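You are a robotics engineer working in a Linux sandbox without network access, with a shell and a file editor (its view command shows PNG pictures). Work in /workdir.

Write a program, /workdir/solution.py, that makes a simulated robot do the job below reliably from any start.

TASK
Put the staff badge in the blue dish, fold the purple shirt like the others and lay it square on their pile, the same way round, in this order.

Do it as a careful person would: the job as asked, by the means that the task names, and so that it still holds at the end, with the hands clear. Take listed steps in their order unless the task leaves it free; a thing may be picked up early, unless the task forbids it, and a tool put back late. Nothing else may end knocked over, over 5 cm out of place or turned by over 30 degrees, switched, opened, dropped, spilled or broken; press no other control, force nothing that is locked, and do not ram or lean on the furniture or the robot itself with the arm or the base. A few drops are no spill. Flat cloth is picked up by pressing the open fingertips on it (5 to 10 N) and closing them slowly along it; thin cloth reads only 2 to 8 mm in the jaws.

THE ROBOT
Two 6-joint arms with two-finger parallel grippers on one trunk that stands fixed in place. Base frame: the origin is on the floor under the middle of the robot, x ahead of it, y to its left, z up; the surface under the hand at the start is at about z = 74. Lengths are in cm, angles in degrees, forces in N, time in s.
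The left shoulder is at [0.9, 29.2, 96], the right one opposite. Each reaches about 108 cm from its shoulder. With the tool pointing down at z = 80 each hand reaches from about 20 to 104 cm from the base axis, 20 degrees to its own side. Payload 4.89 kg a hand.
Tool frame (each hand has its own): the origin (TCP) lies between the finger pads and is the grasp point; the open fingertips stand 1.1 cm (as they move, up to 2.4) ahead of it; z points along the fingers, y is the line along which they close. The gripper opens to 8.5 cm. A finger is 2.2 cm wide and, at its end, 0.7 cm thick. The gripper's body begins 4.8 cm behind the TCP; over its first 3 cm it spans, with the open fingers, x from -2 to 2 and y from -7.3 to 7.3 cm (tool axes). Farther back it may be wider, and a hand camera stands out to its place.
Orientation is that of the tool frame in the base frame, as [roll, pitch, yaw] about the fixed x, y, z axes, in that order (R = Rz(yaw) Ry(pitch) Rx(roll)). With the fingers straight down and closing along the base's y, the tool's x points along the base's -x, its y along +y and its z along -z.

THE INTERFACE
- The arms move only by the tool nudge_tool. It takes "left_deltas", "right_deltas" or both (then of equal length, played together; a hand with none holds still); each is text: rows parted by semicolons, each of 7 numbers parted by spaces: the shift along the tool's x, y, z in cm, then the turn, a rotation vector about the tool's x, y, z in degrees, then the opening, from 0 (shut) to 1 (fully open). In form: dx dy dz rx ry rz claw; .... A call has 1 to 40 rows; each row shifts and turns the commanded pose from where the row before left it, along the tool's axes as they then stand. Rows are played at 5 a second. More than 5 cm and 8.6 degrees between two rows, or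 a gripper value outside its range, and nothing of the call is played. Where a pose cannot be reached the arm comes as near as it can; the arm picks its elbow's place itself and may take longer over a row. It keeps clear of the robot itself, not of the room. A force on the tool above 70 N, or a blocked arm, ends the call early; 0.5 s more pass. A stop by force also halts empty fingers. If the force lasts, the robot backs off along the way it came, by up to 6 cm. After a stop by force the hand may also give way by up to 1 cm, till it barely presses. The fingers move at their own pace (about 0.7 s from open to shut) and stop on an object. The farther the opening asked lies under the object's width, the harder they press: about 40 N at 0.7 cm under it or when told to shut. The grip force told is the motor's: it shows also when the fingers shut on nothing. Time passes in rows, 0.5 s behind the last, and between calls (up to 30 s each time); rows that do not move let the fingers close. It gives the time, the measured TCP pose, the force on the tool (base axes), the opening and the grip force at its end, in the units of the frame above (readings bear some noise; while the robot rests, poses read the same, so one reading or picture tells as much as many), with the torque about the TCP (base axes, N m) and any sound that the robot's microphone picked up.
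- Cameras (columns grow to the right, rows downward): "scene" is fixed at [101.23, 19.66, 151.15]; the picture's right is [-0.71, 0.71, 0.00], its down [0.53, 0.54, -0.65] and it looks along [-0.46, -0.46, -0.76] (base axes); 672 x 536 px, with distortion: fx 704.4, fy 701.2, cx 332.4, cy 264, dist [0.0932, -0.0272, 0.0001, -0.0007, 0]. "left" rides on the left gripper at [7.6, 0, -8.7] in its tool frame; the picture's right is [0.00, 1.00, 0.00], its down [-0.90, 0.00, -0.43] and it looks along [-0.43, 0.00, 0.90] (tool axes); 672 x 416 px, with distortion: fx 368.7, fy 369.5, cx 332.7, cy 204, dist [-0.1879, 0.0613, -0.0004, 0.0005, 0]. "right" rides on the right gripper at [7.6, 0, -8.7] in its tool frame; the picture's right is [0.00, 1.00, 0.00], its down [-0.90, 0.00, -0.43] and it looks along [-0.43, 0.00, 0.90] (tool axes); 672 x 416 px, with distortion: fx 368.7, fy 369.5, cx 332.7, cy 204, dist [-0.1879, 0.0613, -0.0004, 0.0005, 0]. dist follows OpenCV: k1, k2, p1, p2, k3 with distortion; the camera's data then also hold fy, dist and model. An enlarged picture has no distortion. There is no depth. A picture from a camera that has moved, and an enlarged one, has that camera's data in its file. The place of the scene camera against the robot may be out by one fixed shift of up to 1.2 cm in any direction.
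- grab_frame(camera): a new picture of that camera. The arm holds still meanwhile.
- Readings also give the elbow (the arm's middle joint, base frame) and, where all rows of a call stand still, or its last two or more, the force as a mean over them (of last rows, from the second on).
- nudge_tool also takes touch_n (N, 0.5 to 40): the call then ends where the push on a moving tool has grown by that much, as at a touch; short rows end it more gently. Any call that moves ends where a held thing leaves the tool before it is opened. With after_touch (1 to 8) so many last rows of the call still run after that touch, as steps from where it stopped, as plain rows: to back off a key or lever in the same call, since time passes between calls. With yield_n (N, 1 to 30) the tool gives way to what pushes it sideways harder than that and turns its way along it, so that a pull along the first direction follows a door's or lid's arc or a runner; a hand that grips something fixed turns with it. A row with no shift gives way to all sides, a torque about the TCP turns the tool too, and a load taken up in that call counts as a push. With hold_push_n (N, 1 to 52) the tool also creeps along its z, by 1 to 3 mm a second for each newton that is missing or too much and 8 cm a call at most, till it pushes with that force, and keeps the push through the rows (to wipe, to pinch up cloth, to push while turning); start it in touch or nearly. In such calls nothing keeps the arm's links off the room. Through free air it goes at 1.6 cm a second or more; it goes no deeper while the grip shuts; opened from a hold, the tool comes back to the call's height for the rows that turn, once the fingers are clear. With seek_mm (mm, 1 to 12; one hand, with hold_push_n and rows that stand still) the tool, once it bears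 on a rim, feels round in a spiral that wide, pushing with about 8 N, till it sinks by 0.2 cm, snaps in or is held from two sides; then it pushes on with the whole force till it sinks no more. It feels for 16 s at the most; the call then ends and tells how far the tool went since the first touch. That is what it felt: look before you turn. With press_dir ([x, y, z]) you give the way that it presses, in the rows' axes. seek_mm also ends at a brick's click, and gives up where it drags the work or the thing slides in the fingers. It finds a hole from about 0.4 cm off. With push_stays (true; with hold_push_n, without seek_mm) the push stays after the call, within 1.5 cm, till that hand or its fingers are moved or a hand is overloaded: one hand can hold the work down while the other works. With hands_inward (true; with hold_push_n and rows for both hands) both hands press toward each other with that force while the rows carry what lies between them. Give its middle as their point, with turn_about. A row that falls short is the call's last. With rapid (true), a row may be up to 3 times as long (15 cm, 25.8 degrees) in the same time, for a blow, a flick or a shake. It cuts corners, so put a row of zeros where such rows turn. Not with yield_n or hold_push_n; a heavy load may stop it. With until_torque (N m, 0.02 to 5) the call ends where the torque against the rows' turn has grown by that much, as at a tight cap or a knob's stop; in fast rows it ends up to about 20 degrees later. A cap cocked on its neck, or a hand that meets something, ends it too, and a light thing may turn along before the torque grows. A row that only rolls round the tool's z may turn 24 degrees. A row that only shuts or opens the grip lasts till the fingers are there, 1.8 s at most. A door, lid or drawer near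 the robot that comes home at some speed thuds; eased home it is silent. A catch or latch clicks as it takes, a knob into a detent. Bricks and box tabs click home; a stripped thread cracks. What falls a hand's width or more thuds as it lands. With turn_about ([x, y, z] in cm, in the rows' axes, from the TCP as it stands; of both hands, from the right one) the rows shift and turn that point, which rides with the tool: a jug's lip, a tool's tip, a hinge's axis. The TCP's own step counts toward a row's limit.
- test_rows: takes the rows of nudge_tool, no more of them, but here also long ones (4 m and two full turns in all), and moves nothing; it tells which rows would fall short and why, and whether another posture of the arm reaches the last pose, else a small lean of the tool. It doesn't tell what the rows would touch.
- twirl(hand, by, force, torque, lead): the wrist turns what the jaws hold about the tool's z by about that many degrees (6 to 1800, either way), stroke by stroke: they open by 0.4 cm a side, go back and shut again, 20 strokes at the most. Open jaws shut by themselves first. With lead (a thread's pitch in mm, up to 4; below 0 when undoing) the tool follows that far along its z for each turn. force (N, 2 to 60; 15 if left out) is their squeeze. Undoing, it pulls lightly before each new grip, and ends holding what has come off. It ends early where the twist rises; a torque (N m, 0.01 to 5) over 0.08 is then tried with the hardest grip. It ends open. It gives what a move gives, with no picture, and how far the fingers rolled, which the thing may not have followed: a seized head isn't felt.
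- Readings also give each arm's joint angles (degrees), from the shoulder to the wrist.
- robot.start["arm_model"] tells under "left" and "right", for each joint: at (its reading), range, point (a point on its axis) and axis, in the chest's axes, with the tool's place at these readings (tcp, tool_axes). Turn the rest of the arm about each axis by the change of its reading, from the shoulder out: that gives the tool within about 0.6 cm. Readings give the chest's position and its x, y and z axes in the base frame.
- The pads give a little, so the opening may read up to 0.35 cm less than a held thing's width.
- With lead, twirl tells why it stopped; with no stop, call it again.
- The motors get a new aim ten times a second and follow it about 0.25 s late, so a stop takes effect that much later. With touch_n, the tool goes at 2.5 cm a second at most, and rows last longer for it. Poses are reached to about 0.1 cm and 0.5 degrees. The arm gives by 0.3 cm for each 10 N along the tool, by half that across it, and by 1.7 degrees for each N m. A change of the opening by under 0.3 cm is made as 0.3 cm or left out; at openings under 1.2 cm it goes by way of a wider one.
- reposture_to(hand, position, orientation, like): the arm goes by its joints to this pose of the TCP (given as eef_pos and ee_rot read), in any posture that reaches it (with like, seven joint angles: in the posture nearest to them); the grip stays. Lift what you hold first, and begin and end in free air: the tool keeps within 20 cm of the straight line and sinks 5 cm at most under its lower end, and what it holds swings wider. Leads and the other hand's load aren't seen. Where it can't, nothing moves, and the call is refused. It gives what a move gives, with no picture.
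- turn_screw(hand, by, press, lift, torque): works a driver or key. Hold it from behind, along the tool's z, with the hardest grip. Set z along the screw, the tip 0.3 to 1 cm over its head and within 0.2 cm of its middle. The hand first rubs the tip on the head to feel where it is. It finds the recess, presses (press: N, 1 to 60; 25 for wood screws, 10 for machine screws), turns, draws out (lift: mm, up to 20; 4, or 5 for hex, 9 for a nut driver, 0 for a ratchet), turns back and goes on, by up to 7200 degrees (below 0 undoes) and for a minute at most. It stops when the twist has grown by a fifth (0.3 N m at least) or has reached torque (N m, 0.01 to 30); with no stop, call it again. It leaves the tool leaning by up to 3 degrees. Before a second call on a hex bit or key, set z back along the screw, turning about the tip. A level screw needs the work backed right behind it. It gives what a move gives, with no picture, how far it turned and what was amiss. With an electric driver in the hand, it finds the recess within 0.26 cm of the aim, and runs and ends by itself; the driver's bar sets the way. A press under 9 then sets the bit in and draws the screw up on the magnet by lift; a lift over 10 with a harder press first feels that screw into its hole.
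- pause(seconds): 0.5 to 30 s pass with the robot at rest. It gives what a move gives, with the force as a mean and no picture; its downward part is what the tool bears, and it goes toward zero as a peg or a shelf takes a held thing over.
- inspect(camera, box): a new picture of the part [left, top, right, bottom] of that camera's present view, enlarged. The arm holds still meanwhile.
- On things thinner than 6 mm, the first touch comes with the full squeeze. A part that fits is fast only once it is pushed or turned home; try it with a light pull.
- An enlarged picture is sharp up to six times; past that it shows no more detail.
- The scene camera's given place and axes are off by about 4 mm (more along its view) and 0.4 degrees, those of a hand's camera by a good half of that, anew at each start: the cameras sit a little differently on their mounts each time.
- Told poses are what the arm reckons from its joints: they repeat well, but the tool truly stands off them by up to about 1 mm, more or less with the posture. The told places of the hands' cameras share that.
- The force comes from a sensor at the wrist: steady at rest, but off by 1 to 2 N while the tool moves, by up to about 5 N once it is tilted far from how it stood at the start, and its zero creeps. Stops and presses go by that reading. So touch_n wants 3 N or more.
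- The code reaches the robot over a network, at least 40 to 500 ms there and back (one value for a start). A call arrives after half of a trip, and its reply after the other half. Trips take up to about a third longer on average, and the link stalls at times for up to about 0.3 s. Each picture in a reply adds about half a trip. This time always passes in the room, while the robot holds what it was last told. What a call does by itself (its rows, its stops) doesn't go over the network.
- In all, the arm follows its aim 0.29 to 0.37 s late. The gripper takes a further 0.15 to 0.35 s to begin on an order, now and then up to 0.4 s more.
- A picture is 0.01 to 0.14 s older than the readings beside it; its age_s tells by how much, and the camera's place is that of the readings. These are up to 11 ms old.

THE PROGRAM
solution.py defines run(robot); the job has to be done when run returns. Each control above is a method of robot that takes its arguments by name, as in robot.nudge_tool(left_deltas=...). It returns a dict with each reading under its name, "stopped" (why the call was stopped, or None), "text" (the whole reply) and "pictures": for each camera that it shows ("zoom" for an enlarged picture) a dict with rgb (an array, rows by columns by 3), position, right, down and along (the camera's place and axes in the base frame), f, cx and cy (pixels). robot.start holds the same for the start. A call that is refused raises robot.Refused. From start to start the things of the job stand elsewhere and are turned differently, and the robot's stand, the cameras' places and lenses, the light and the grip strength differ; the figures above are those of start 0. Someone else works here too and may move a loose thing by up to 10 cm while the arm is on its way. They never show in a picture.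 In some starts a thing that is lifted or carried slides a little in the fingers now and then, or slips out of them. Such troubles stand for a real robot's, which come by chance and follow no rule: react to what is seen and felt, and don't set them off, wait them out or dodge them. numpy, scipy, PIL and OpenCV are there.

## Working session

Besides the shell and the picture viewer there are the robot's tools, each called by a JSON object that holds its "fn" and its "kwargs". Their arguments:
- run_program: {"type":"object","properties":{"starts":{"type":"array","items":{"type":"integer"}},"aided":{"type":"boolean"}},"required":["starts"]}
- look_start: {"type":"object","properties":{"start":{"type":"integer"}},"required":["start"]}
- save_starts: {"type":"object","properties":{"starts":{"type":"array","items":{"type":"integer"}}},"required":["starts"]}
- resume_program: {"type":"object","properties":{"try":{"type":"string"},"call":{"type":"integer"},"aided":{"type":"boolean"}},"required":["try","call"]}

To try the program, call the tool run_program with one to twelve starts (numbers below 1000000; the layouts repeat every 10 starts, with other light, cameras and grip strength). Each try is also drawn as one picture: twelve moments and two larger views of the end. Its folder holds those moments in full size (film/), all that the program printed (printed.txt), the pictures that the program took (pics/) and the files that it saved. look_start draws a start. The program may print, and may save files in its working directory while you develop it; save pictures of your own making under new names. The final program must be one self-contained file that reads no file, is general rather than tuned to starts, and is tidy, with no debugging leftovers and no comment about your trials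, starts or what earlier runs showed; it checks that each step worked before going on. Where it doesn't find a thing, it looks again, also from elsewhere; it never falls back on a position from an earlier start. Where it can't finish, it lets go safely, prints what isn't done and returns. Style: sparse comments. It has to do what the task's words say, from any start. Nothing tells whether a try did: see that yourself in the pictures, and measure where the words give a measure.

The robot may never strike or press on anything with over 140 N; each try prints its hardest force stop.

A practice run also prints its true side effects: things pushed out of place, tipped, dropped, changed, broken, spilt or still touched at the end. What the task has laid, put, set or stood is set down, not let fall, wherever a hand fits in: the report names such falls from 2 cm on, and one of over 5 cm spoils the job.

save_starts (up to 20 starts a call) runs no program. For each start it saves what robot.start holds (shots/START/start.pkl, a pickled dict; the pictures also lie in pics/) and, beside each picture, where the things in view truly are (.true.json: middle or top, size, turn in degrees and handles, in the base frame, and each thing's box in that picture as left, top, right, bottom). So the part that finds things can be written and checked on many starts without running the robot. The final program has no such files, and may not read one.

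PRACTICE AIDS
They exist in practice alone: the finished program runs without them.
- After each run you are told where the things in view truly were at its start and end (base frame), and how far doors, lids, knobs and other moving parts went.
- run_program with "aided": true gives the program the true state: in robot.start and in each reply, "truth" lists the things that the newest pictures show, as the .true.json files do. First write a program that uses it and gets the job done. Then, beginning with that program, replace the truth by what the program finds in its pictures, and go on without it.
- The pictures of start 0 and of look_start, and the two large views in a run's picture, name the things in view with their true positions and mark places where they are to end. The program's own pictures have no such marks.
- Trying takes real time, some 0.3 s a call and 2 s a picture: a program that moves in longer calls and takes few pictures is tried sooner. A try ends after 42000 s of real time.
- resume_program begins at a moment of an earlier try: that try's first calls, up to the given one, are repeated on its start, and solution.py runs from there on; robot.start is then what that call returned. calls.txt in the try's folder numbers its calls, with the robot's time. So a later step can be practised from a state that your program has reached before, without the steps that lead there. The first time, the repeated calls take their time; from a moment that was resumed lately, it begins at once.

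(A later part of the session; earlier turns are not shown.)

View /workdir/tmp/ov0.png

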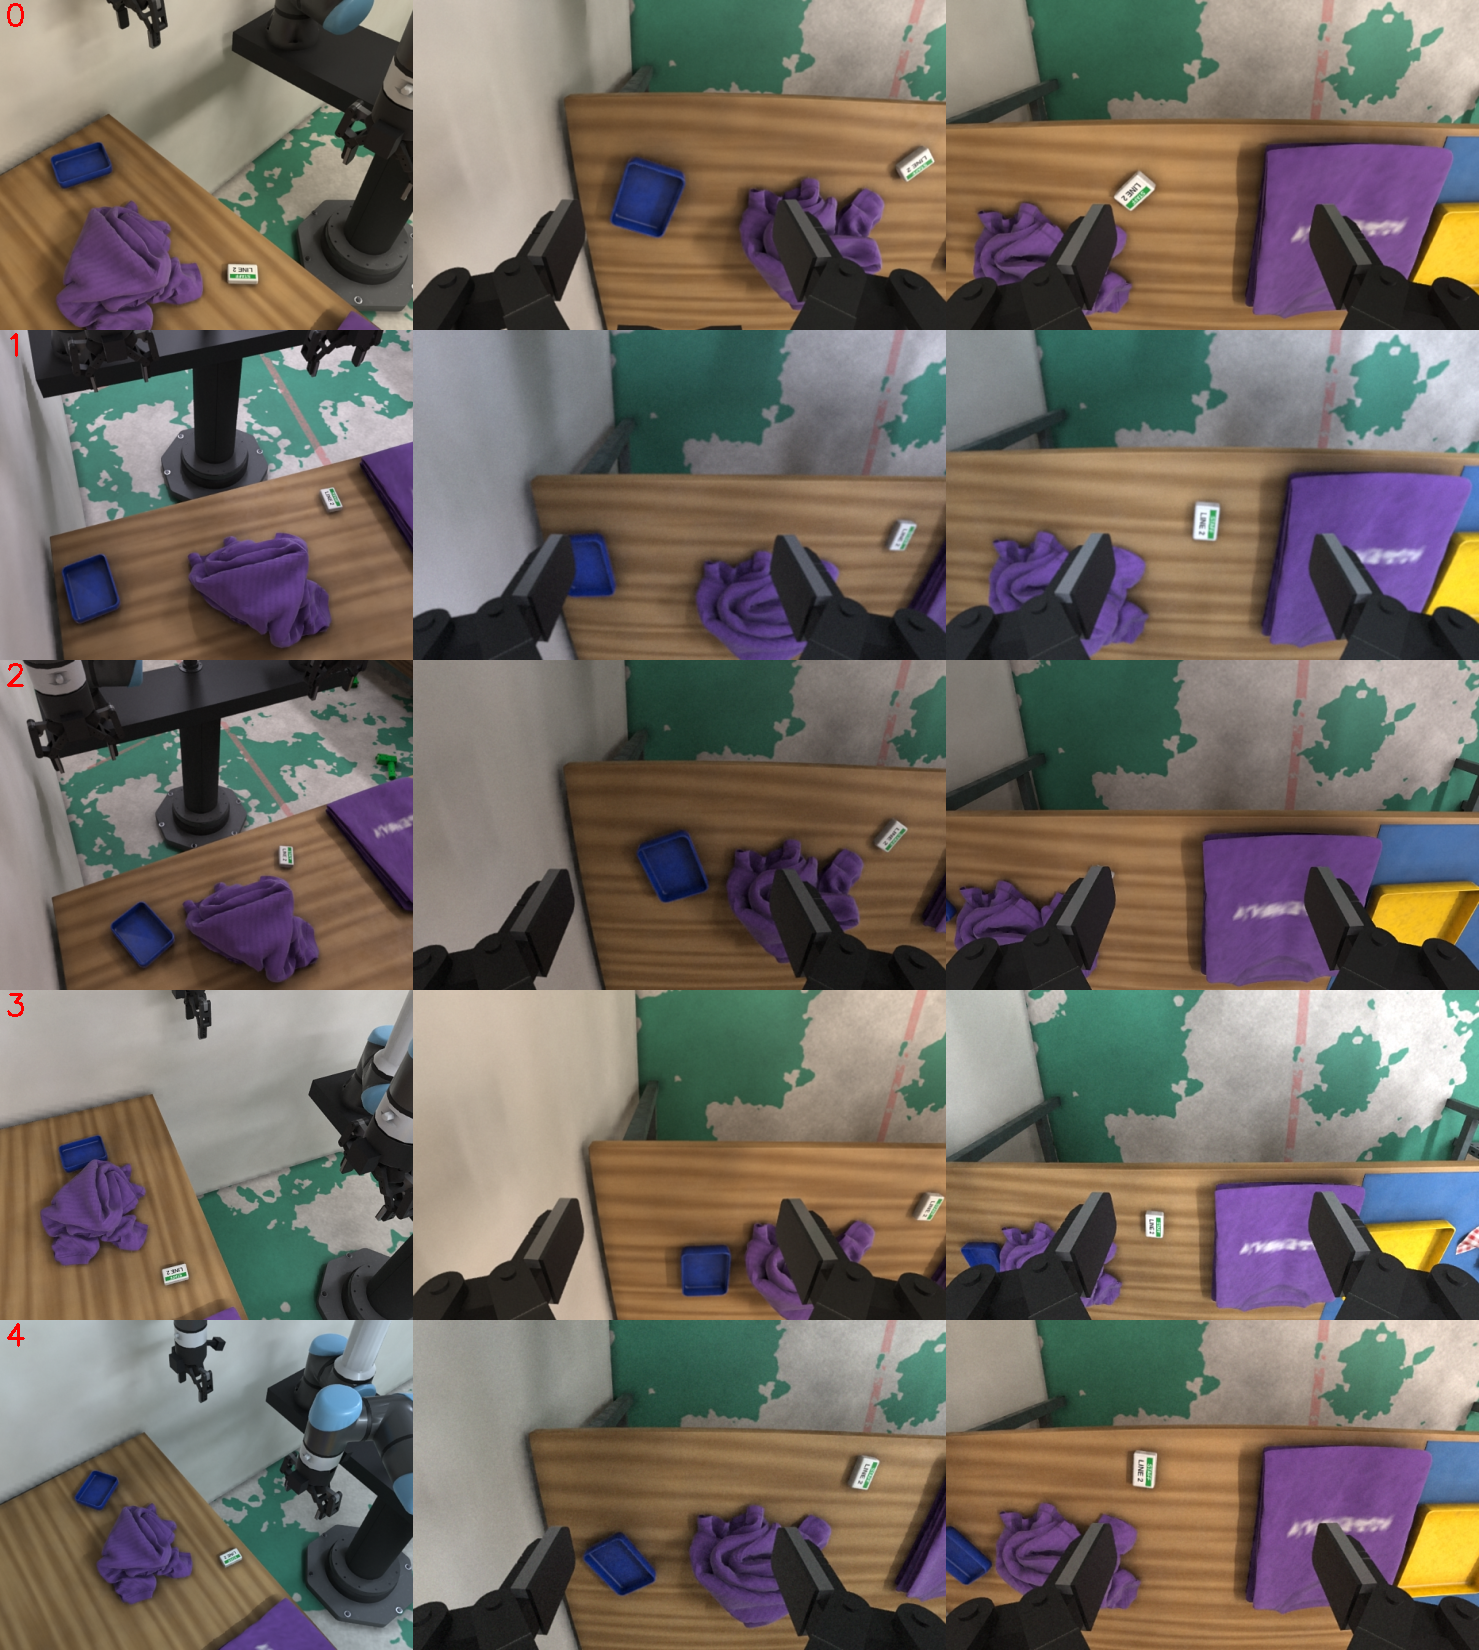

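View /workdir/tmp/ov1.png

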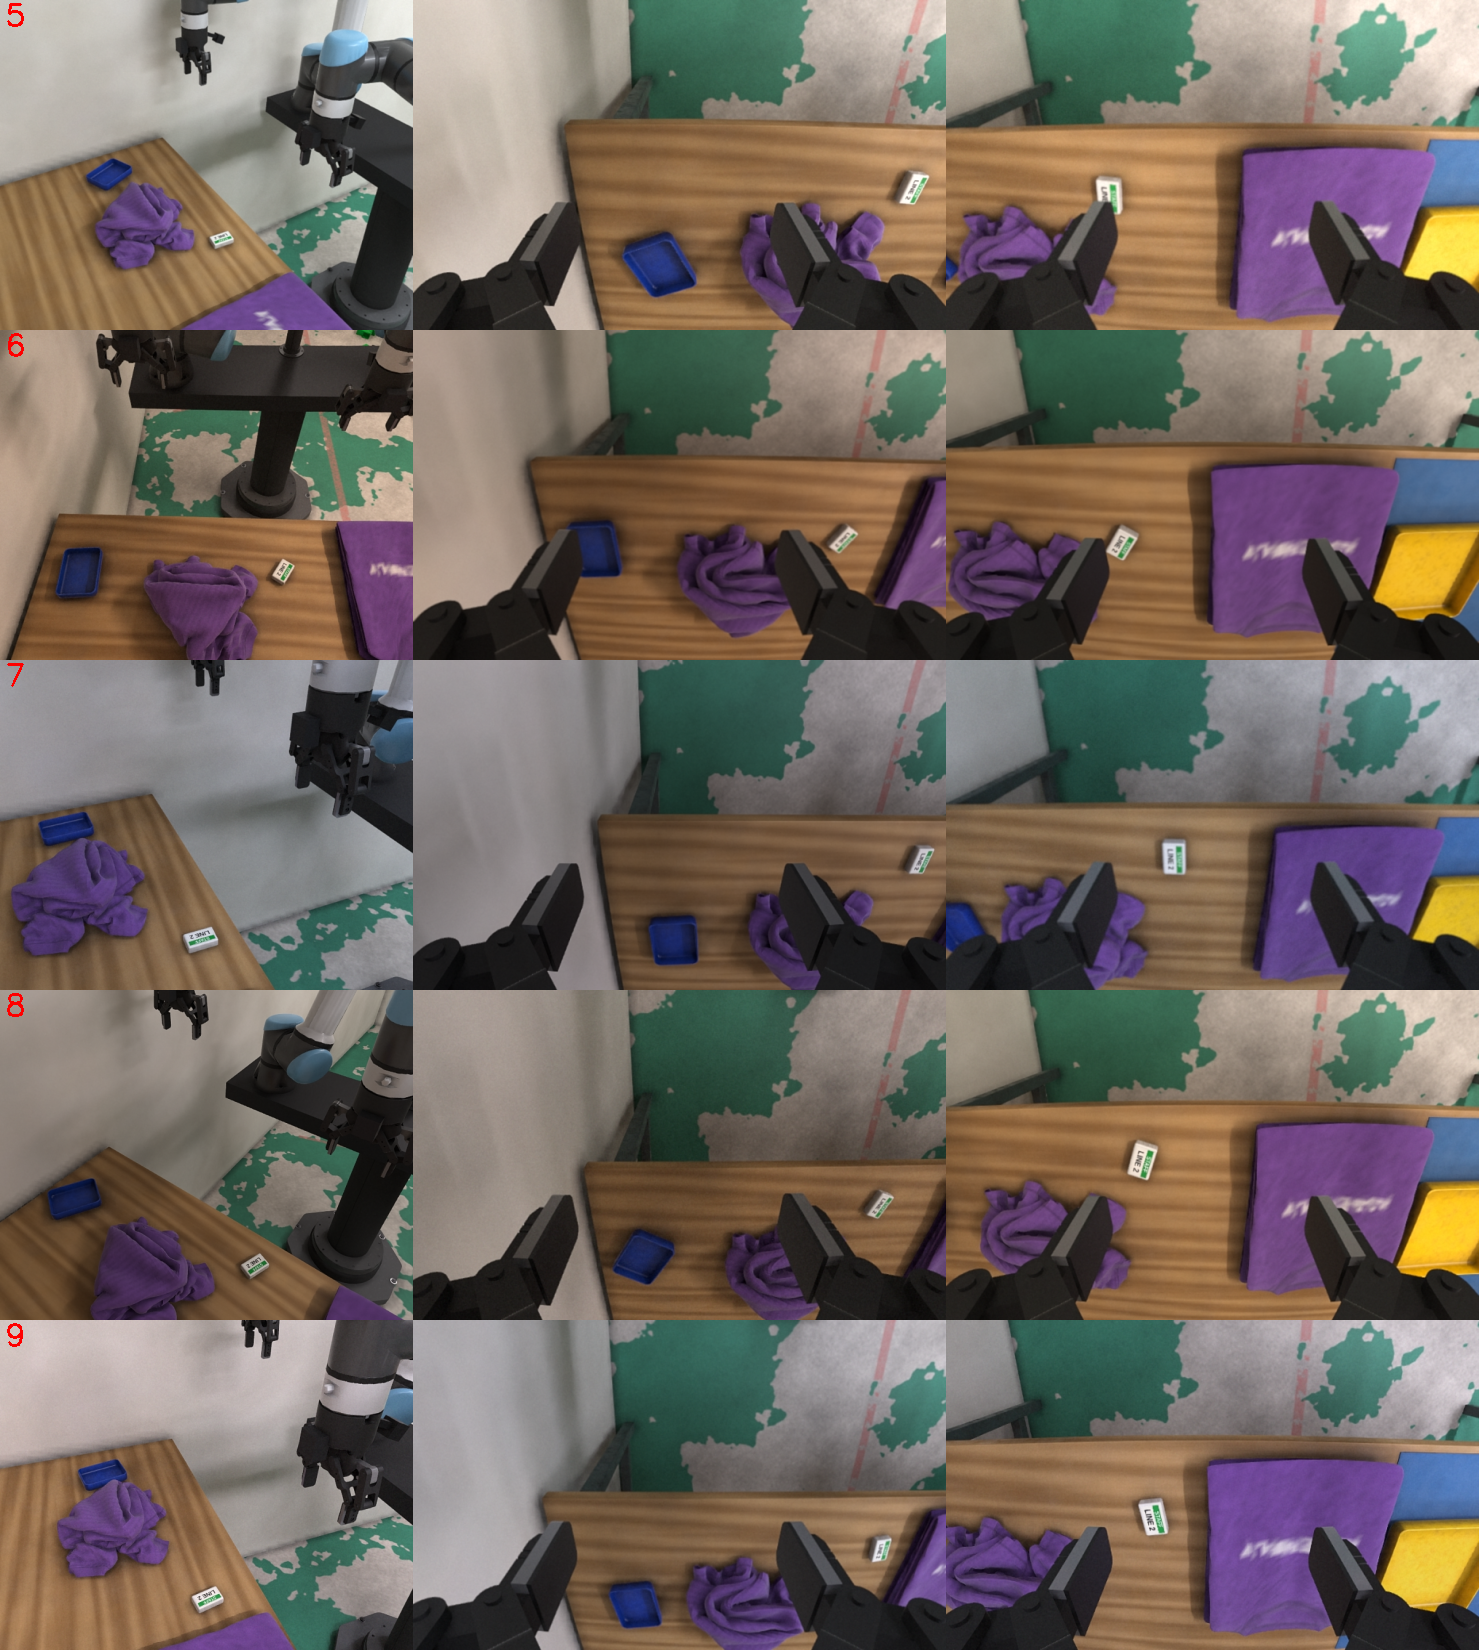

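```bash
cd /workdir; python3 -c "
import json,pickle
for i in range(20):
    t={}
    for c in ['scene','left','right']:
        for th in json.load(open(f'shots/{i}/pics/000_{c}.true.json'))['things']:
            th.pop('box',None)
            t[(th['name'],str(th.get('centre')))]=th
    d=pickle.load(open(f'shots/{i}/start.pkl','rb'))
    print(i, d['left_eef_pos'], d['right_eef_pos'], d['chest position'], d['pictures']['scene']['position'], d['pictures']['scene']['along'], d['pictures']['scene']['f'], d['pictures']['left']['f'])
    if i<11:
      for th in t.values(): print('   ',th)
"
```

```text
0 [55.48, 7.88, 101.71] [58.58, -42.24, 104.29] [-0.0, -0.0, 96.01] [101.23  19.66 151.15] [-0.4626 -0.4637 -0.7557] 704.4 368.7
    {'name': 'staff badge', 'centre': [69.8, -3.2, 74.8], 'size': [5.6, 3.4, 1.6], 'yaw': -46.0, 'tilt': 0, 'foot_top_z': [74.0, 75.6]}
    {'name': 'dish', 'top': [75.6, -47.1, 74.4], 'size': [8.4, 11.4], 'yaw': -110.0}
    {'name': 'purple work shirt', 'centre': [84.8, -19.8, 77.7], 'corners': [[77.2, -6.4, 74.2], [74.3, -31.2, 75.1], [93.4, -24.3, 79.8], [96.6, -10.0, 74.1]], 'top_z': 84.8, 'own_corners': [[75.0, -23.8, 74.2], [84.3, -16.5, 74.3], [75.7, -8.5, 74.1], [80.0, -25.5, 74.1]], 'lies_open': 0.14, 'neck': [95.5, -9.6, 74.2]}
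    {'name': 'blue dish', 'centre': [75.6, -47.1, 75.2], 'size': [9.0, 12.0, 2.5], 'yaw': -110.0, 'tilt': 0, 'foot_top_z': [74.0, 76.5]}
    {'name': 'folded purple shirt', 'centre': [79.7, 28.9, 76.9], 'size': [28.6, 37.2, 2.0], 'yaw': -89.0, 'tilt': 0, 'foot_top_z': [76.0, 77.9]}
    {'name': 'folded purple shirt', 'centre': [81.5, 28.2, 74.9], 'size': [28.6, 37.2, 2.0], 'yaw': -91.0, 'tilt': 0, 'foot_top_z': [73.6, 76.2]}
1 [55.83, 4.61, 101.93] [50.61, -36.12, 104.63] [0.01, 0.01, 96.0] [113.34 -38.79 159.55] [-0.5346  0.1648 -0.8289] 712.9 368.7
    {'name': 'staff badge', 'centre': [70.0, 4.0, 74.8], 'size': [5.6, 3.4, 1.6], 'yaw': -5.0, 'tilt': 0, 'foot_top_z': [74.0, 75.6]}
    {'name': 'dish', 'top': [75.1, -51.5, 74.4], 'size': [8.4, 11.4], 'yaw': -85.0}
    {'name': 'purple work shirt', 'centre': [84.8, -19.8, 77.7], 'corners': [[77.2, -6.4, 74.2], [74.3, -31.2, 75.1], [93.4, -24.3, 79.8], [96.6, -10.0, 74.1]], 'top_z': 84.8, 'own_corners': [[75.0, -23.8, 74.2], [84.3, -16.5, 74.3], [75.7, -8.5, 74.1], [80.0, -25.5, 74.1]], 'lies_open': 0.14, 'neck': [95.5, -9.6, 74.2]}
    {'name': 'blue dish', 'centre': [75.1, -51.5, 75.2], 'size': [9.0, 12.0, 2.5], 'yaw': -85.0, 'tilt': 0, 'foot_top_z': [74.0, 76.5]}
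    {'name': 'folded purple shirt', 'centre': [79.7, 28.9, 76.9], 'size': [28.6, 37.2, 2.0], 'yaw': -89.0, 'tilt': 0, 'foot_top_z': [76.0, 77.9]}
    {'name': 'folded purple shirt', 'centre': [81.5, 28.2, 74.9], 'size': [28.6, 37.2, 2.0], 'yaw': -91.0, 'tilt': 0, 'foot_top_z': [73.6, 76.2]}
2 [55.01, 10.84, 104.22] [61.71, -46.36, 108.02] [0.01, 0.01, 95.99] [118.06 -46.86 154.47] [-0.5811  0.2439 -0.7764] 606.8 368.7
    {'name': 'staff badge', 'centre': [76.8, -7.5, 74.8], 'size': [5.6, 3.4, 1.6], 'yaw': -28.0, 'tilt': 0, 'foot_top_z': [74.0, 75.6]}
    {'name': 'dish', 'top': [82.4, -46.5, 74.4], 'size': [8.4, 11.4], 'yaw': -69.0}
    {'name': 'purple work shirt', 'centre': [89.8, -24.8, 77.7], 'corners': [[82.2, -11.4, 74.2], [79.3, -36.2, 75.1], [98.4, -29.3, 79.8], [101.6, -15.0, 74.1]], 'top_z': 84.8, 'own_corners': [[80.0, -28.8, 74.2], [89.3, -21.5, 74.3], [80.7, -13.5, 74.1], [85.0, -30.5, 74.1]], 'lies_open': 0.14, 'neck': [100.5, -14.6, 74.2]}
    {'name': 'blue dish', 'centre': [82.4, -46.5, 75.2], 'size': [9.0, 12.0, 2.5], 'yaw': -69.0, 'tilt': 0, 'foot_top_z': [74.0, 76.5]}
    {'name': 'folded purple shirt', 'centre': [84.7, 23.9, 76.9], 'size': [28.6, 37.2, 2.0], 'yaw': -89.0, 'tilt': 0, 'foot_top_z': [76.0, 77.9]}
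    {'name': 'folded purple shirt', 'centre': [86.5, 23.2, 74.9], 'size': [28.6, 37.2, 2.0], 'yaw': -91.0, 'tilt': 0, 'foot_top_z': [73.6, 76.2]}
3 [47.42, -0.61, 110.2] [54.18, -59.54, 105.66] [-0.01, -0.01, 95.99] [ 82.28  22.38 160.22] [-0.2225 -0.5889 -0.777 ] 614.9 368.7
    {'name': 'staff badge', 'centre': [76.8, -11.8, 74.8], 'size': [5.6, 3.4, 1.6], 'yaw': -6.0, 'tilt': 0, 'foot_top_z': [74.0, 75.6]}
    {'name': 'dish', 'top': [90.5, -54.2, 74.4], 'size': [8.4, 11.4], 'yaw': -88.0}
    {'name': 'purple work shirt', 'centre': [89.8, -34.8, 77.7], 'corners': [[82.2, -21.4, 74.2], [79.3, -46.2, 75.1], [98.4, -39.3, 79.8], [101.6, -25.0, 74.1]], 'top_z': 84.8, 'own_corners': [[80.0, -38.8, 74.2], [89.3, -31.5, 74.3], [80.7, -23.5, 74.1], [85.0, -40.5, 74.1]], 'lies_open': 0.14, 'neck': [100.5, -24.6, 74.2]}
4 [55.98, -2.64, 107.46] [55.44, -45.06, 108.38] [-0.0, 0.0, 96.0] [104.18  27.13 187.45] [-0.3475 -0.4776 -0.8069] 718.3 368.7
    {'name': 'staff badge', 'centre': [66.2, -13.0, 74.8], 'size': [5.6, 3.4, 1.6], 'yaw': -9.0, 'tilt': 0, 'foot_top_z': [74.0, 75.6]}
    {'name': 'dish', 'top': [85.0, -55.2, 74.4], 'size': [8.4, 11.4], 'yaw': -58.0}
    {'name': 'purple work shirt', 'centre': [84.8, -29.8, 77.7], 'corners': [[77.2, -16.4, 74.2], [74.3, -41.2, 75.1], [93.4, -34.3, 79.8], [96.6, -20.0, 74.1]], 'top_z': 84.8, 'own_corners': [[75.0, -33.8, 74.2], [84.3, -26.5, 74.3], [75.7, -18.5, 74.1], [80.0, -35.5, 74.1]], 'lies_open': 0.14, 'neck': [95.5, -19.6, 74.2]}
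    {'name': 'folded purple shirt', 'centre': [79.7, 18.9, 76.9], 'size': [28.6, 37.2, 2.0], 'yaw': -89.0, 'tilt': 0, 'foot_top_z': [76.0, 77.9]}
5 [54.99, 10.96, 101.36] [55.2, -42.78, 102.67] [0.02, -0.0, 96.01] [115.21  64.45 158.59] [-0.4182 -0.6989 -0.5802] 718.3 368.7
    {'name': 'staff badge', 'centre': [69.8, -4.0, 74.8], 'size': [5.6, 3.4, 1.6], 'yaw': -6.0, 'tilt': 0, 'foot_top_z': [74.0, 75.6]}
    {'name': 'dish', 'top': [84.7, -45.4, 74.4], 'size': [8.4, 11.4], 'yaw': -66.0}
    {'name': 'purple work shirt', 'centre': [84.8, -19.8, 77.7], 'corners': [[77.2, -6.4, 74.2], [74.3, -31.2, 75.1], [93.4, -24.3, 79.8], [96.6, -10.0, 74.1]], 'top_z': 84.8, 'own_corners': [[75.0, -23.8, 74.2], [84.3, -16.5, 74.3], [75.7, -8.5, 74.1], [80.0, -25.5, 74.1]], 'lies_open': 0.14, 'neck': [95.5, -9.6, 74.2]}
    {'name': 'folded purple shirt', 'centre': [79.7, 28.9, 76.9], 'size': [28.6, 37.2, 2.0], 'yaw': -89.0, 'tilt': 0, 'foot_top_z': [76.0, 77.9]}
    {'name': 'folded purple shirt', 'centre': [81.5, 28.2, 74.9], 'size': [28.6, 37.2, 2.0], 'yaw': -91.0, 'tilt': 0, 'foot_top_z': [73.6, 76.2]}
    {'name': 'blue dish', 'centre': [84.7, -45.4, 75.2], 'size': [9.0, 12.0, 2.5], 'yaw': -66.0, 'tilt': 0, 'foot_top_z': [74.0, 76.5]}
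6 [55.89, 4.54, 104.64] [51.49, -42.46, 111.41] [0.02, 0.01, 96.0] [116.56 -28.49 160.68] [-0.5998 -0.0139 -0.8   ] 617.2 368.7
    {'name': 'staff badge', 'centre': [75.8, -9.6, 74.8], 'size': [5.6, 3.4, 1.6], 'yaw': -33.0, 'tilt': 0, 'foot_top_z': [74.0, 75.6]}
    {'name': 'dish', 'top': [77.6, -58.3, 74.4], 'size': [8.4, 11.4], 'yaw': -86.0}
    {'name': 'purple work shirt', 'centre': [84.8, -29.8, 77.7], 'corners': [[77.2, -16.4, 74.2], [74.3, -41.2, 75.1], [93.4, -34.3, 79.8], [96.6, -20.0, 74.1]], 'top_z': 84.8, 'own_corners': [[75.0, -33.8, 74.2], [84.3, -26.5, 74.3], [75.7, -18.5, 74.1], [80.0, -35.5, 74.1]], 'lies_open': 0.14, 'neck': [95.5, -19.6, 74.2]}
    {'name': 'folded purple shirt', 'centre': [79.7, 18.9, 76.9], 'size': [28.6, 37.2, 2.0], 'yaw': -89.0, 'tilt': 0, 'foot_top_z': [76.0, 77.9]}
    {'name': 'folded purple shirt', 'centre': [81.5, 18.2, 74.9], 'size': [28.6, 37.2, 2.0], 'yaw': -91.0, 'tilt': 0, 'foot_top_z': [73.6, 76.2]}
7 [56.04, 0.81, 103.95] [52.66, -50.42, 107.04] [-0.02, 0.02, 96.0] [ 91.76  42.78 132.9 ] [-0.3212 -0.7851 -0.5296] 666.4 368.7
    {'name': 'staff badge', 'centre': [72.7, -4.9, 74.8], 'size': [5.6, 3.4, 1.6], 'yaw': -2.0, 'tilt': 0, 'foot_top_z': [74.0, 75.6]}
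    {'name': 'dish', 'top': [90.7, -51.1, 74.4], 'size': [8.4, 11.4], 'yaw': -86.0}
    {'name': 'purple work shirt', 'centre': [89.8, -24.8, 77.7], 'corners': [[82.2, -11.4, 74.2], [79.3, -36.2, 75.1], [98.4, -29.3, 79.8], [101.6, -15.0, 74.1]], 'top_z': 84.8, 'own_corners': [[80.0, -28.8, 74.2], [89.3, -21.5, 74.3], [80.7, -13.5, 74.1], [85.0, -30.5, 74.1]], 'lies_open': 0.14, 'neck': [100.5, -14.6, 74.2]}
8 [55.99, -1.58, 104.92] [43.06, -51.98, 109.78] [-0.01, -0.01, 96.0] [109.85   5.25 150.01] [-0.581  -0.4362 -0.6871] 596.2 368.7
    {'name': 'staff badge', 'centre': [68.3, -11.7, 74.8], 'size': [5.6, 3.4, 1.6], 'yaw': -20.0, 'tilt': 0, 'foot_top_z': [74.0, 75.6]}
    {'name': 'dish', 'top': [80.0, -58.9, 74.4], 'size': [8.4, 11.4], 'yaw': -119.0}
    {'name': 'purple work shirt', 'centre': [84.8, -29.8, 77.7], 'corners': [[77.2, -16.4, 74.2], [74.3, -41.2, 75.1], [93.4, -34.3, 79.8], [96.6, -20.0, 74.1]], 'top_z': 84.8, 'own_corners': [[75.0, -33.8, 74.2], [84.3, -26.5, 74.3], [75.7, -18.5, 74.1], [80.0, -35.5, 74.1]], 'lies_open': 0.14, 'neck': [95.5, -19.6, 74.2]}
    {'name': 'folded purple shirt', 'centre': [79.7, 18.9, 76.9], 'size': [28.6, 37.2, 2.0], 'yaw': -89.0, 'tilt': 0, 'foot_top_z': [76.0, 77.9]}
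    {'name': 'folded purple shirt', 'centre': [81.5, 18.2, 74.9], 'size': [28.6, 37.2, 2.0], 'yaw': -91.0, 'tilt': 0, 'foot_top_z': [73.6, 76.2]}
9 [55.78, 5.23, 102.8] [43.06, -44.28, 109.14] [-0.01, 0.01, 96.0] [ 88.11  39.61 138.51] [-0.2787 -0.754  -0.5948] 603.2 368.7
    {'name': 'staff badge', 'centre': [71.5, -3.0, 74.8], 'size': [5.6, 3.4, 1.6], 'yaw': 7.0, 'tilt': 0, 'foot_top_z': [74.0, 75.6]}
    {'name': 'dish', 'top': [85.1, -52.9, 74.4], 'size': [8.4, 11.4], 'yaw': -81.0}
    {'name': 'purple work shirt', 'centre': [84.8, -29.8, 77.7], 'corners': [[77.2, -16.4, 74.2], [74.3, -41.2, 75.1], [93.4, -34.3, 79.8], [96.6, -20.0, 74.1]], 'top_z': 84.8, 'own_corners': [[75.0, -33.8, 74.2], [84.3, -26.5, 74.3], [75.7, -18.5, 74.1], [80.0, -35.5, 74.1]], 'lies_open': 0.14, 'neck': [95.5, -19.6, 74.2]}
    {'name': 'folded purple shirt', 'centre': [79.7, 18.9, 76.9], 'size': [28.6, 37.2, 2.0], 'yaw': -89.0, 'tilt': 0, 'foot_top_z': [76.0, 77.9]}
    {'name': 'folded purple shirt', 'centre': [81.5, 18.2, 74.9], 'size': [28.6, 37.2, 2.0], 'yaw': -91.0, 'tilt': 0, 'foot_top_z': [73.6, 76.2]}
10 [55.92, 3.95, 107.11] [52.83, -37.56, 104.54] [0.01, -0.0, 95.99] [106.34   5.13 154.08] [-0.5243 -0.3161 -0.7907] 651.3 368.7
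    {'name': 'staff badge', 'centre': [69.8, -3.2, 74.8], 'size': [5.6, 3.4, 1.6], 'yaw': -46.0, 'tilt': 0, 'foot_top_z': [74.0, 75.6]}
    {'name': 'dish', 'top': [75.6, -47.1, 74.4], 'size': [8.4, 11.4], 'yaw': -110.0}
    {'name': 'purple work shirt', 'centre': [84.8, -19.8, 77.7], 'corners': [[77.2, -6.4, 74.2], [74.3, -31.2, 75.1], [93.4, -24.3, 79.8], [96.6, -10.0, 74.1]], 'top_z': 84.8, 'own_corners': [[75.0, -23.8, 74.2], [84.3, -16.5, 74.3], [75.7, -8.5, 74.1], [80.0, -25.5, 74.1]], 'lies_open': 0.14, 'neck': [95.5, -9.6, 74.2]}
    {'name': 'blue dish', 'centre': [75.6, -47.1, 75.2], 'size': [9.0, 12.0, 2.5], 'yaw': -110.0, 'tilt': 0, 'foot_top_z': [74.0, 76.5]}
11 [55.45, 7.85, 100.95] [44.14, -34.57, 109.19] [-0.01, 0.0, 95.99] [ 81.83  36.47 148.6 ] [-0.2568 -0.6401 -0.7241] 573.5 368.7
12 [47.45, 1.4, 111.67] [47.67, -41.16, 110.16] [-0.01, -0.01, 96.02] [ 76.75  45.03 135.64] [-0.1563 -0.8196 -0.5512] 664.5 368.7
13 [55.94, 3.57, 107.48] [43.07, -45.45, 102.92] [0.01, -0.0, 96.01] [116.45  -3.16 158.19] [-0.5716 -0.2976 -0.7647] 554.5 368.7
14 [56.03, 1.47, 106.04] [53.87, -54.17, 110.29] [0.01, -0.0, 96.0] [116.56 -44.69 157.92] [-0.5541  0.1453 -0.8197] 585.6 368.7
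15 [55.01, 10.79, 100.91] [51.0, -42.05, 103.83] [-0.0, 0.01, 96.0] [ 94.75  40.26 141.28] [-0.3642 -0.6994 -0.615 ] 718.3 368.7
16 [55.87, 4.23, 102.26] [55.42, -49.64, 101.26] [-0.0, 0.02, 96.0] [ 92.8   27.92 147.94] [-0.3484 -0.6168 -0.7058] 651.2 368.7
17 [55.98, 3.29, 104.27] [40.21, -39.05, 110.61] [0.01, -0.01, 96.01] [112.37   8.46 155.49] [-0.5382 -0.4269 -0.7267] 580.7 368.7
18 [47.22, -4.09, 111.59] [60.0, -50.62, 106.8] [-0.01, 0.0, 96.0] [ 69.86  21.72 155.49] [-0.0928 -0.6261 -0.7742] 634.8 368.7
19 [55.38, 8.58, 103.48] [55.45, -45.68, 106.88] [0.01, 0.01, 96.0] [ 72.89  46.92 135.84] [-0.1247 -0.8148 -0.5661] 675.9 368.7
```

```bash
cd /workdir; mkdir -p dev; cat > dev/base.py <<'EOF'
import math
import time

import cv2
import numpy as np
from scipy import ndimage
from scipy.spatial.transform import Rotation, Slerp

HANDS = ("left", "right")
DOWN = np.diag([-1.0, 1.0, -1.0])


def vec(*a):
    return np.array(a, float)


def unit(v):
    v = np.asarray(v, float)
    return v / (np.linalg.norm(v) + 1e-12)


def turn(axis, deg):
    return Rotation.from_rotvec(unit(axis) * math.radians(deg)).as_matrix()


def down(yaw=0.0, lean=0.0, toward=0.0):
    """Fingers down, turned by yaw about the vertical, their tips leaned toward a heading."""
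    t = math.radians(toward)
    return turn((math.sin(t), -math.cos(t), 0), lean) @ turn((0, 0, 1), yaw) @ DOWN


class Rig:
    def __init__(self, robot):
        self.robot = robot
        self.pos, self.rot, self.claw = {}, {}, {}
        self.take(robot.start)
        for h in HANDS:
            self.claw[h] = 1.0 if self.width(h) > 8 else 0.0 if self.width(h) < 1.5 else self.width(h) / 8.5

    def take(self, reply):
        self.last = reply
        for h in HANDS:
            self.pos[h] = vec(*reply[h + "_eef_pos"])
            self.rot[h] = Rotation.from_euler("xyz", reply[h + "_ee_rot"], degrees=True).as_matrix()
        return reply

    def width(self, h):
        return self.last[h + "_grip_width"]

    def force(self, h):
        return vec(*self.last[h + "_wrist_force"])

    def rows(self, h, poses):
        p, r, out = self.pos[h], self.rot[h], []
        for q, s, c in poses:
            d = r.T @ (q - p)
            w = Rotation.from_matrix(r.T @ s).as_rotvec(degrees=True)
            out.append(" ".join("%.3f" % v for v in (*d, *w, c)))
            p, r = q, s
        return "; ".join(out)

    def plan(self, legs, step=4.5, spin=8.0):
        state = {h: (self.pos[h], self.rot[h], self.claw[h]) for h in HANDS}
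        used = [h for h in HANDS if any(h in leg for leg in legs)]
        out = {h: [] for h in used}
        for leg in legs:
            n, goal = leg.get("n", 1), {}
            for h in used:
                g = tuple(leg.get(h, ())) + (None,) * 3
                goal[h] = tuple(state[h][i] if g[i] is None else g[i] for i in range(3))
                far = np.linalg.norm(goal[h][0] - state[h][0])
                ang = math.degrees(Rotation.from_matrix(state[h][1].T @ goal[h][1]).magnitude())
                n = max(n, math.ceil(far / leg.get("step", step) - 1e-6), math.ceil(ang / leg.get("spin", spin) - 1e-6))
            for h in used:
                (p, r, c), (q, s, d) = state[h], goal[h]
                w = Rotation.from_matrix(r.T @ s).as_rotvec()
                for i in range(1, n + 1):
                    f = i / n
                    out[h].append((p + f * (np.asarray(q, float) - p), r @ Rotation.from_rotvec(w * f).as_matrix(), c + f * (d - c)))
                state[h] = (np.asarray(q, float), s, d)
        return out

    def play(self, poses, **kw):
        n = len(next(iter(poses.values())))
        for i in range(0, n, 40):
            part = {h: v[i:i + 40] for h, v in poses.items()}
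            reply = self.robot.nudge_tool(**{h + "_deltas": self.rows(h, v) for h, v in part.items()}, **kw)
            self.take(reply)
            for h, v in part.items():
                self.claw[h] = v[-1][2]
            if reply["stopped"]:
                break
        return reply

    def go(self, *legs, step=4.5, spin=8.0, **kw):
        return self.play(self.plan(legs, step, spin), **kw)

    def look(self, cam):
        return self.robot.grab_frame(camera=cam)["pictures"][cam]
EOF
cat > dev/e1.py <<'EOF'

def run(robot):
    g = Rig(robot)
    t0 = time.time()
    def rep(tag, r):
        print(tag, round(time.time() - t0, 1), r["text"], list(r.get("pictures", {}).keys()), flush=True)
    r = g.go({"left": (vec(70, 25, 125), down(0, 0)), "right": (vec(70, -25, 125), down(0, 0))})
    rep("a", r)
    r = g.go({"left": (vec(80, 25, 135), down(0, 10)), "right": (vec(80, -25, 135), down(0, 10))})
    rep("b", r)
    g.look("left"); g.look("right"); g.look("scene")
    print(time.time() - t0)
    r = g.go({"left": (vec(80, 25, 135), down(0, 45)), "right": (vec(80, -25, 135), down(0, 45))})
    rep("c", r)
    g.look("left"); g.look("right")
    r = g.go({"left": (vec(80, 28, 105), down(0, 10), 0.0), "right": (vec(80, -20, 110), down(0, 10), 0.0)})
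    rep("d", r)
    g.look("left"); g.look("right")
    r = robot.inspect(camera="left", box=[200, 100, 460, 300])
    print({k: v for k, v in r["pictures"]["zoom"].items() if k != "rgb"}, r["pictures"]["zoom"]["rgb"].shape)
    r = robot.test_rows(left_deltas="-30 0 0 0 0 0 1; -30 0 0 0 0 0 1")
    print(r)
    print(time.time() - t0)
EOF
cat dev/base.py dev/e1.py > solution.py
```

```text
(no output)
```

{"fn": "run_program", "kwargs": {"starts": [0], "aided": true}}

```text
start 0: the program ran to its end; ended at 10 s after 13 calls; force stops 0; side effects: none; picture: runs/003_start0/film.png
truly, at the start (base frame, cm): staff badge middle [69.8, -3.2, 74.8], turned -46.0 degrees; dish top [75.6, -47.1, 74.4], turned -110.0 degrees; purple work shirt middle [84.8, -19.8, 77.7], its own corners (two of the hem, then the upper outer ends) [[75.0, -23.8, 74.2], [84.3, -16.5, 74.3], [75.7, -8.5, 74.1], [80.0, -25.5, 74.1]], the middle of its top edge [95.5, -9.6, 74.2], 14% lying open; blue dish middle [75.6, -47.1, 75.2], turned -110.0 degrees; folded purple shirt middle [79.7, 28.9, 76.9], turned -89.0 degrees; folded purple shirt middle [81.5, 28.2, 74.9], turned -91.0 degrees
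truly, at the end (base frame, cm): staff badge middle [69.8, -3.2, 74.8], turned -46.0 degrees; dish top [75.6, -47.1, 74.4], turned -110.0 degrees; purple work shirt middle [84.8, -19.8, 77.7], its own corners (two of the hem, then the upper outer ends) [[75.0, -23.8, 74.2], [84.3, -16.5, 74.3], [75.7, -8.5, 74.1], [80.0, -25.5, 74.1]], the middle of its top edge [95.5, -9.6, 74.2], 14% lying open; folded purple shirt middle [79.7, 28.9, 76.9], turned -89.0 degrees; folded purple shirt middle [81.5, 28.2, 74.9], turned -91.0 degrees; yellow tray middle [83.5, 55.5, 75.7], turned -90.0 degrees; blue dish middle [75.6, -47.1, 75.2], turned -110.0 degrees
.9]
left_wrist_force: [0.6, 1.6, 0.1]
left_torque: [-0.25, 0.07, -0.04]
left_grip_width: 0.0
left_grasp_force: 30.1
left_joint angles: [0.5, 30.2, 0.0, 68.0, 108.4, 90.0, 0.4]
left_elbow: [27.4, 41.1, 132.7]
right_eef_pos: [80.16, -19.98, 110.01]
right_ee_rot: [-179.9, 10.5, -179.9]
right_wrist_force: [-0.7, 0.0, -0.1]
right_torque: [-0.01, -0.1, 0.0]
right_grip_width: 0.0
right_grasp_force: 32.2
right_joint angles: [7.0, 32.6, 0.0, 57.1, 100.1, 91.4, 6.8]
right_elbow: [28.61, -38.5, 131.79]
left joints allow a turn about the tool's z of: [170.0, -170.0]
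right joints allow a turn about the tool's z of: [160.0, -180.0]
chest position: [0.01, -0.0, 96.01]
chest axes: [[1.0, 0.0, -0.0001], [0.0, 1.0, 0.0], [0.0001, 0.0, 1.0]] []
{'position': array([ 71.16,  27.93, 112.21]), 'right': array([ 2.1e-03,  1.0e+00, -2.0e-04]), 'down': array([ 0.8133, -0.0015,  0.5819]), 'along': array([ 0.5819, -0.0014, -0.8133]), 'f': 738.9, 'cx': 342.0, 'cy': 216.4, 'age_s': 0.021} (416, 672, 3)
{'stopped': None, 'text': 'left hand would fall short: row 1, 2 (row 1: joint 3 at its end (1 is at the shoulder); short by 15.4 cm and 0.0 degrees; no clear posture reaches the last pose from here)', 'left hand would fall short': 'row 1, 2 (row 1: joint 3 at its end (1 is at the shoulder); short by 15.4 cm and 0.0 degrees; no clear posture reaches the last pose from here)', 'truth': [{'name': 'staff badge', 'centre': [69.8, -3.2, 74.8], 'size': [5.6, 3.4, 1.6], 'yaw': -46.0, 'tilt': 0, 'foot_top_z': [74.0, 75.6]}, {'name': 'dish', 'top': [75.6, -47.1, 74.4], 'size': [8.4, 11.4], 'yaw': -110.0}, {'name': 'purple work shirt', 'centre': [84.8, -19.8, 77.7], 'corners': [[77.2, -6.4, 74.2], [74.3, -31.2, 75.1], [93.4, -24.3, 79.8], [96.6, -10.0, 74.1]], 'top_z': 84.8, 'own_corners': [[75.0, -23.8, 74.2], [84.3, -16.5, 74.3], [75.7, -8.5, 74.1], [80.0, -25.5, 74.1]], 'lies_open': 0.14, 'neck': [95.5, -9.6, 74.2]}, {'name': 'folded purple shirt', 'centre': [79.7, 28.9, 76.9], 'size': [28.6, 37.2, 2.0], 'yaw': -89.0, 'tilt': 0, 'foot_top_z': [76.0, 77.9]}, {'name': 'folded purple shirt', 'centre': [81.5, 28.2, 74.9], 'size': [28.6, 37.2, 2.0], 'yaw': -91.0, 'tilt': 0, 'foot_top_z': [73.6, 76.2]}, {'name': 'yellow tray', 'centre': [83.5, 55.5, 75.7], 'size': [21.5, 21.5, 3.0], 'yaw': -90.0, 'tilt': 0, 'foot_top_z': [74.2, 77.2]}, {'name': 'blue dish', 'centre':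 [75.6, -47.1, 75.2], 'size': [9.0, 12.0, 2.5], 'yaw': -110.0, 'tilt': 0, 'foot_top_z': [74.0, 76.5]}], 'pictures': {}}
23.34168004989624
```

```bash
cd /workdir; ls runs/003_start0 runs/003_start0/pics runs/003_start0/film; cat runs/003_start0/calls.txt; head -80 runs/003_start0/printed.txt | cut -c1-200
```

```text
runs/003_start0:
calls.txt
film
film.png
pics
printed.txt
solution.py

runs/003_start0/film:
00_0s.png
01_0s.png
02_4s.png
03_4s.png
04_4s.png
05_4s.png
06_9s.png
07_9s.png
08_9s.png
09_9s.png
10_10s.png
11_10s.png

runs/003_start0/pics:
000_left.json
000_left.png
000_right.json
000_right.png
000_scene.json
000_scene.png
003_left.json
003_left.png
004_right.json
004_right.png
005_scene.json
005_scene.png
007_left.json
007_left.png
008_right.json
008_right.png
010_left.json
010_left.png
011_right.json
011_right.png
012_zoom.json
012_zoom.png
1 2.5 s nudge_tool
2 4.0 s nudge_tool
3 4.1 s grab_frame
4 4.2 s grab_frame
5 4.4 s grab_frame
6 6.3 s nudge_tool
7 6.4 s grab_frame
8 6.6 s grab_frame
9 8.9 s nudge_tool
10 9.0 s grab_frame
11 9.2 s grab_frame
12 9.3 s inspect
13 9.5 s test_rows
a 4.1 t: 2.5
left_eef_pos: [69.97, 24.98, 125.01]
left_ee_rot: [-180.0, 0.0, 180.0]
left_wrist_force: [0.2, 0.0, 0.1]
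left_torque: [-0.01, 0.02, -0.02]
left_grip_width: 8.51
left_grasp_force: 0.0
left_joint angles: [3.2, 25.9, 0.0, 41.6, 67.5, 90.0, 3.2]
left_elbow: [24.51, 40.3, 134.2]
right_eef_pos: [70.04, -25.02, 125.02]
right_ee_rot: [-179.9, 0.0, 180.0]
right_wrist_force: [-0.4, 0.4, 0.1]
right_torque: [-0.06, -0.05, -0.01]
right_grip_width: 8.51
right_grasp_force: 0.1
right_joint angles: [3.2, 26.0, 0.0, 41.5, 67.5, 90.1, 3.2]
right_elbow: [24.6, -40.29, 134.2]
left joints allow a turn about the tool's z of: [170.0, -170.0]
right joints allow a turn about the tool's z of: [170.0, -170.0]
chest position: [0.01, 0.01, 96.01]
chest axes: [[1.0, 0.0001, 0.0], [-0.0001, 1.0, 0.0], [0.0, 0.0, 1.0]] []
b 6.6 t: 4.0
left_eef_pos: [75.48, 25.01, 130.56]
left_ee_rot: [179.9, 5.8, 180.0]
left_wrist_force: [0.4, 0.5, 0.6]
left_torque: [-0.08, 0.07, -0.01]
left_grip_width: 8.51
left_grasp_force: 0.1
left_joint angles: [3.1, 44.3, 0.0, 1.8, 51.9, 90.4, 3.1]
left_elbow: [35.6, 39.7, 126.39]
left hand out of reach, approached as far as the arm can: row 3 (row 3: joint 3 at its end (1 is at the shoulder); short by 2.8 cm and 2.0 degrees)
right_eef_pos: [75.61, -25.07, 130.73]
right_ee_rot: [179.8, 6.2, -180.0]
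right_wrist_force: [-0.3, 0.1, -0.1]
right_torque: [-0.03, -0.05, -0.01]
right_grip_width: 8.51
right_grasp_force: 0.0
right_joint angles: [2.9, 44.0, 0.0, 2.3, 52.5, 90.2, 2.9]
right_elbow: [35.39, -39.79, 126.6]
right hand out of reach, approached as far as the arm can: row 3 (row 3: joint 3 at its end (1 is at the shoulder); short by 2.6 cm and 1.0 degrees)
left joints allow a turn about the tool's z of: [170.0, -170.0]
right joints allow a turn about the tool's z of: [170.0, -170.0]
chest position: [-0.01, -0.0, 96.01]
chest axes: [[1.0, 0.0, 0.0001], [0.0, 1.0, 0.0], [-0.0001, 0.0, 1.0]] []
10.32107949256897
c 13.3 t: 6.3
left_eef_pos: [79.98, 25.04, 134.97]
left_ee_rot: [-179.8, 44.8, 180.0]
left_wrist_force: [1.6, 0.8, -0.4]
left_torque: [-0.16, 0.1, -0.05]
left_grip_width: 8.51
left_grasp_force: 0.1
left_joint angles: [3.5, 17.1, 0.0, 60.5, 122.3, 92.3, 2.5]
left_elbow: [18.41, 40.5, 136.61]
right_eef_pos: [80.03, -25.05, 134.91]
right_ee_rot: [-180.0, 44.7, -179.9]
right_wrist_force: [-0.1, -1.6, -0.4]
right_torque: [0.13, -0.02, 0.14]
right_grip_width: 8.51
right_grasp_force: 0.1
right_joint angles: [3.5, 17.2, 0.0, 60.3, 122.1, 92.5, 2.5]
right_elbow: [18.5, -40.48, 136.58]
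left joints allow a turn about the tool's z of: [170.0, -170.0]
right joints allow a turn about the tool's z of: [170.0, -170.0]
chest position: [-0.02, -0.0, 96.01]
chest axes: [[1.0, 0.0, 0.0001], [0.0, 1.0, 0.0], [-0.0001, 0.0, 1.0]] []
d 19.5 t: 8.9
left_eef_pos: [80.15, 28.01, 105.03]
left_ee_rot: [180.0, 10.1, 179.9]
left_wrist_force: [0.6, 1.6, 0.1]
left_torque: [-0.25, 0.07, -0.04]
left_grip_width: 0.0
left_grasp_force: 30.1
left_joint angles: [0.5, 30.2, 0.0, 68.0, 108.4, 90.0, 0.4]
left_elbow: [27.4, 41.1, 132.7]
right_eef_pos: [80.16, -19.98, 110.01]
right_ee_rot: [-179.9, 10.5, -179.9]
right_wrist_force: [-0.7, 0.0, -0.1]
right_torque: [-0.01, -0.1, 0.0]
right_grip_width: 0.0
```

View /workdir/runs/003_start0/film.png

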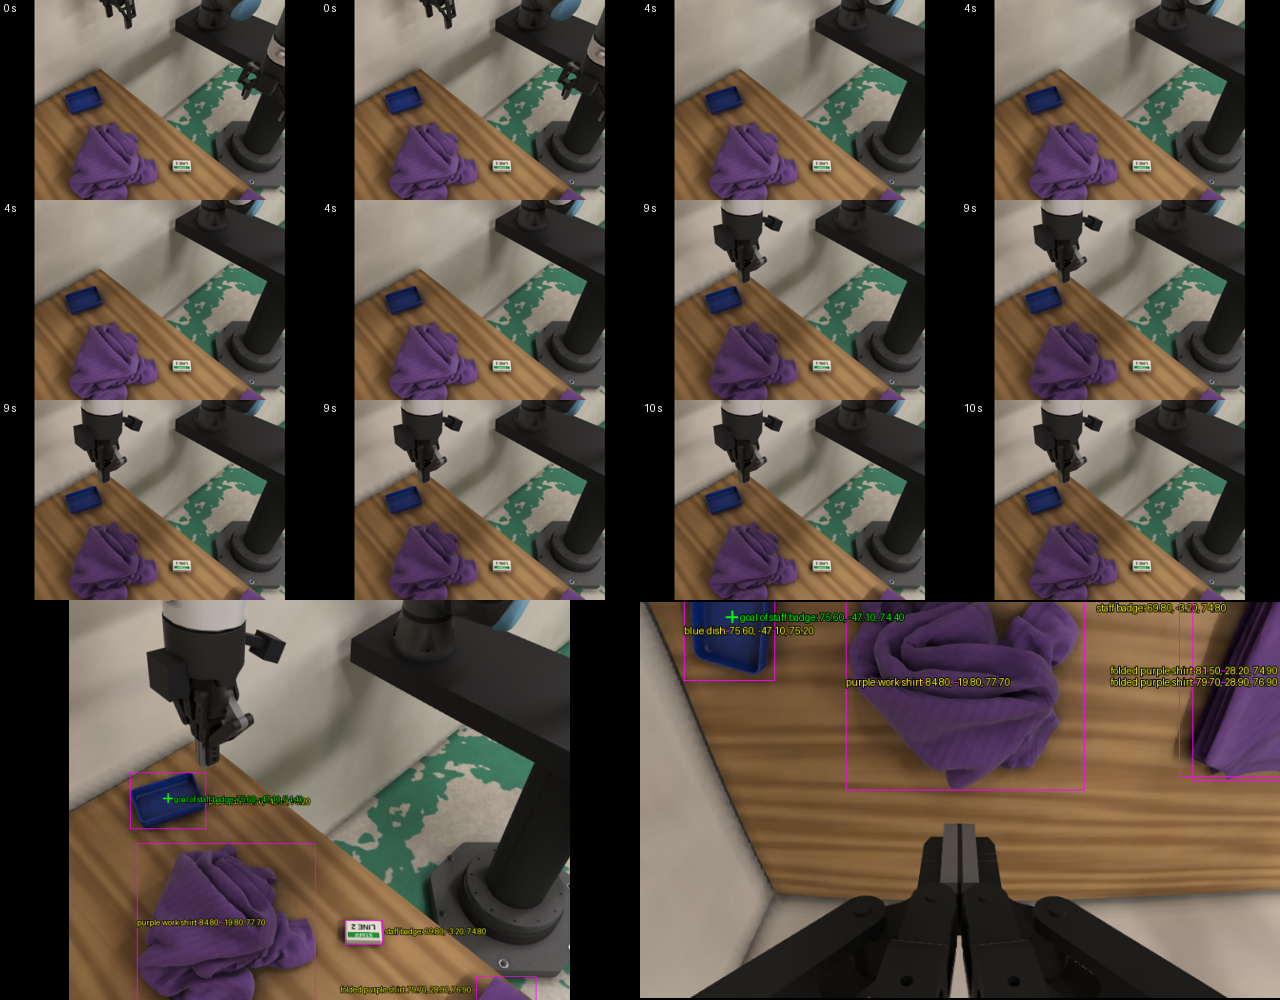

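```bash
cd /workdir; cat > dev/mont.py <<'EOF'
import sys, cv2, numpy as np, os
def mont(files, out, cols=2, w=672):
    ims=[]
    for f in files:
        im=cv2.imread(f) if isinstance(f,str) else f
        im=cv2.resize(im,(w,int(im.shape[0]*w/im.shape[1])),interpolation=cv2.INTER_AREA)
        if isinstance(f,str): cv2.putText(im,os.path.basename(f)[:-4],(4,16),0,0.55,(0,255,255),2)
        ims.append(im)
    rows=[]
    for i in range(0,len(ims),cols):
        r=ims[i:i+cols]; h=max(x.shape[0] for x in r)
        r=[np.pad(x,((0,h-x.shape[0]),(0,0),(0,0))) for x in r]
        r+= [np.zeros_like(r[0])]*(cols-len(r))
        rows.append(np.hstack(r))
    cv2.imwrite(out,np.vstack(rows))
if __name__=="__main__":
    mont(sys.argv[4:],sys.argv[1],int(sys.argv[2]),int(sys.argv[3]))
EOF
P=runs/003_start0/pics; python3 dev/mont.py tmp/a.png 2 672 $P/004_right.png $P/003_left.png $P/008_right.png $P/007_left.png $P/010_left.png $P/012_zoom.png
```

```text
(no output)
```

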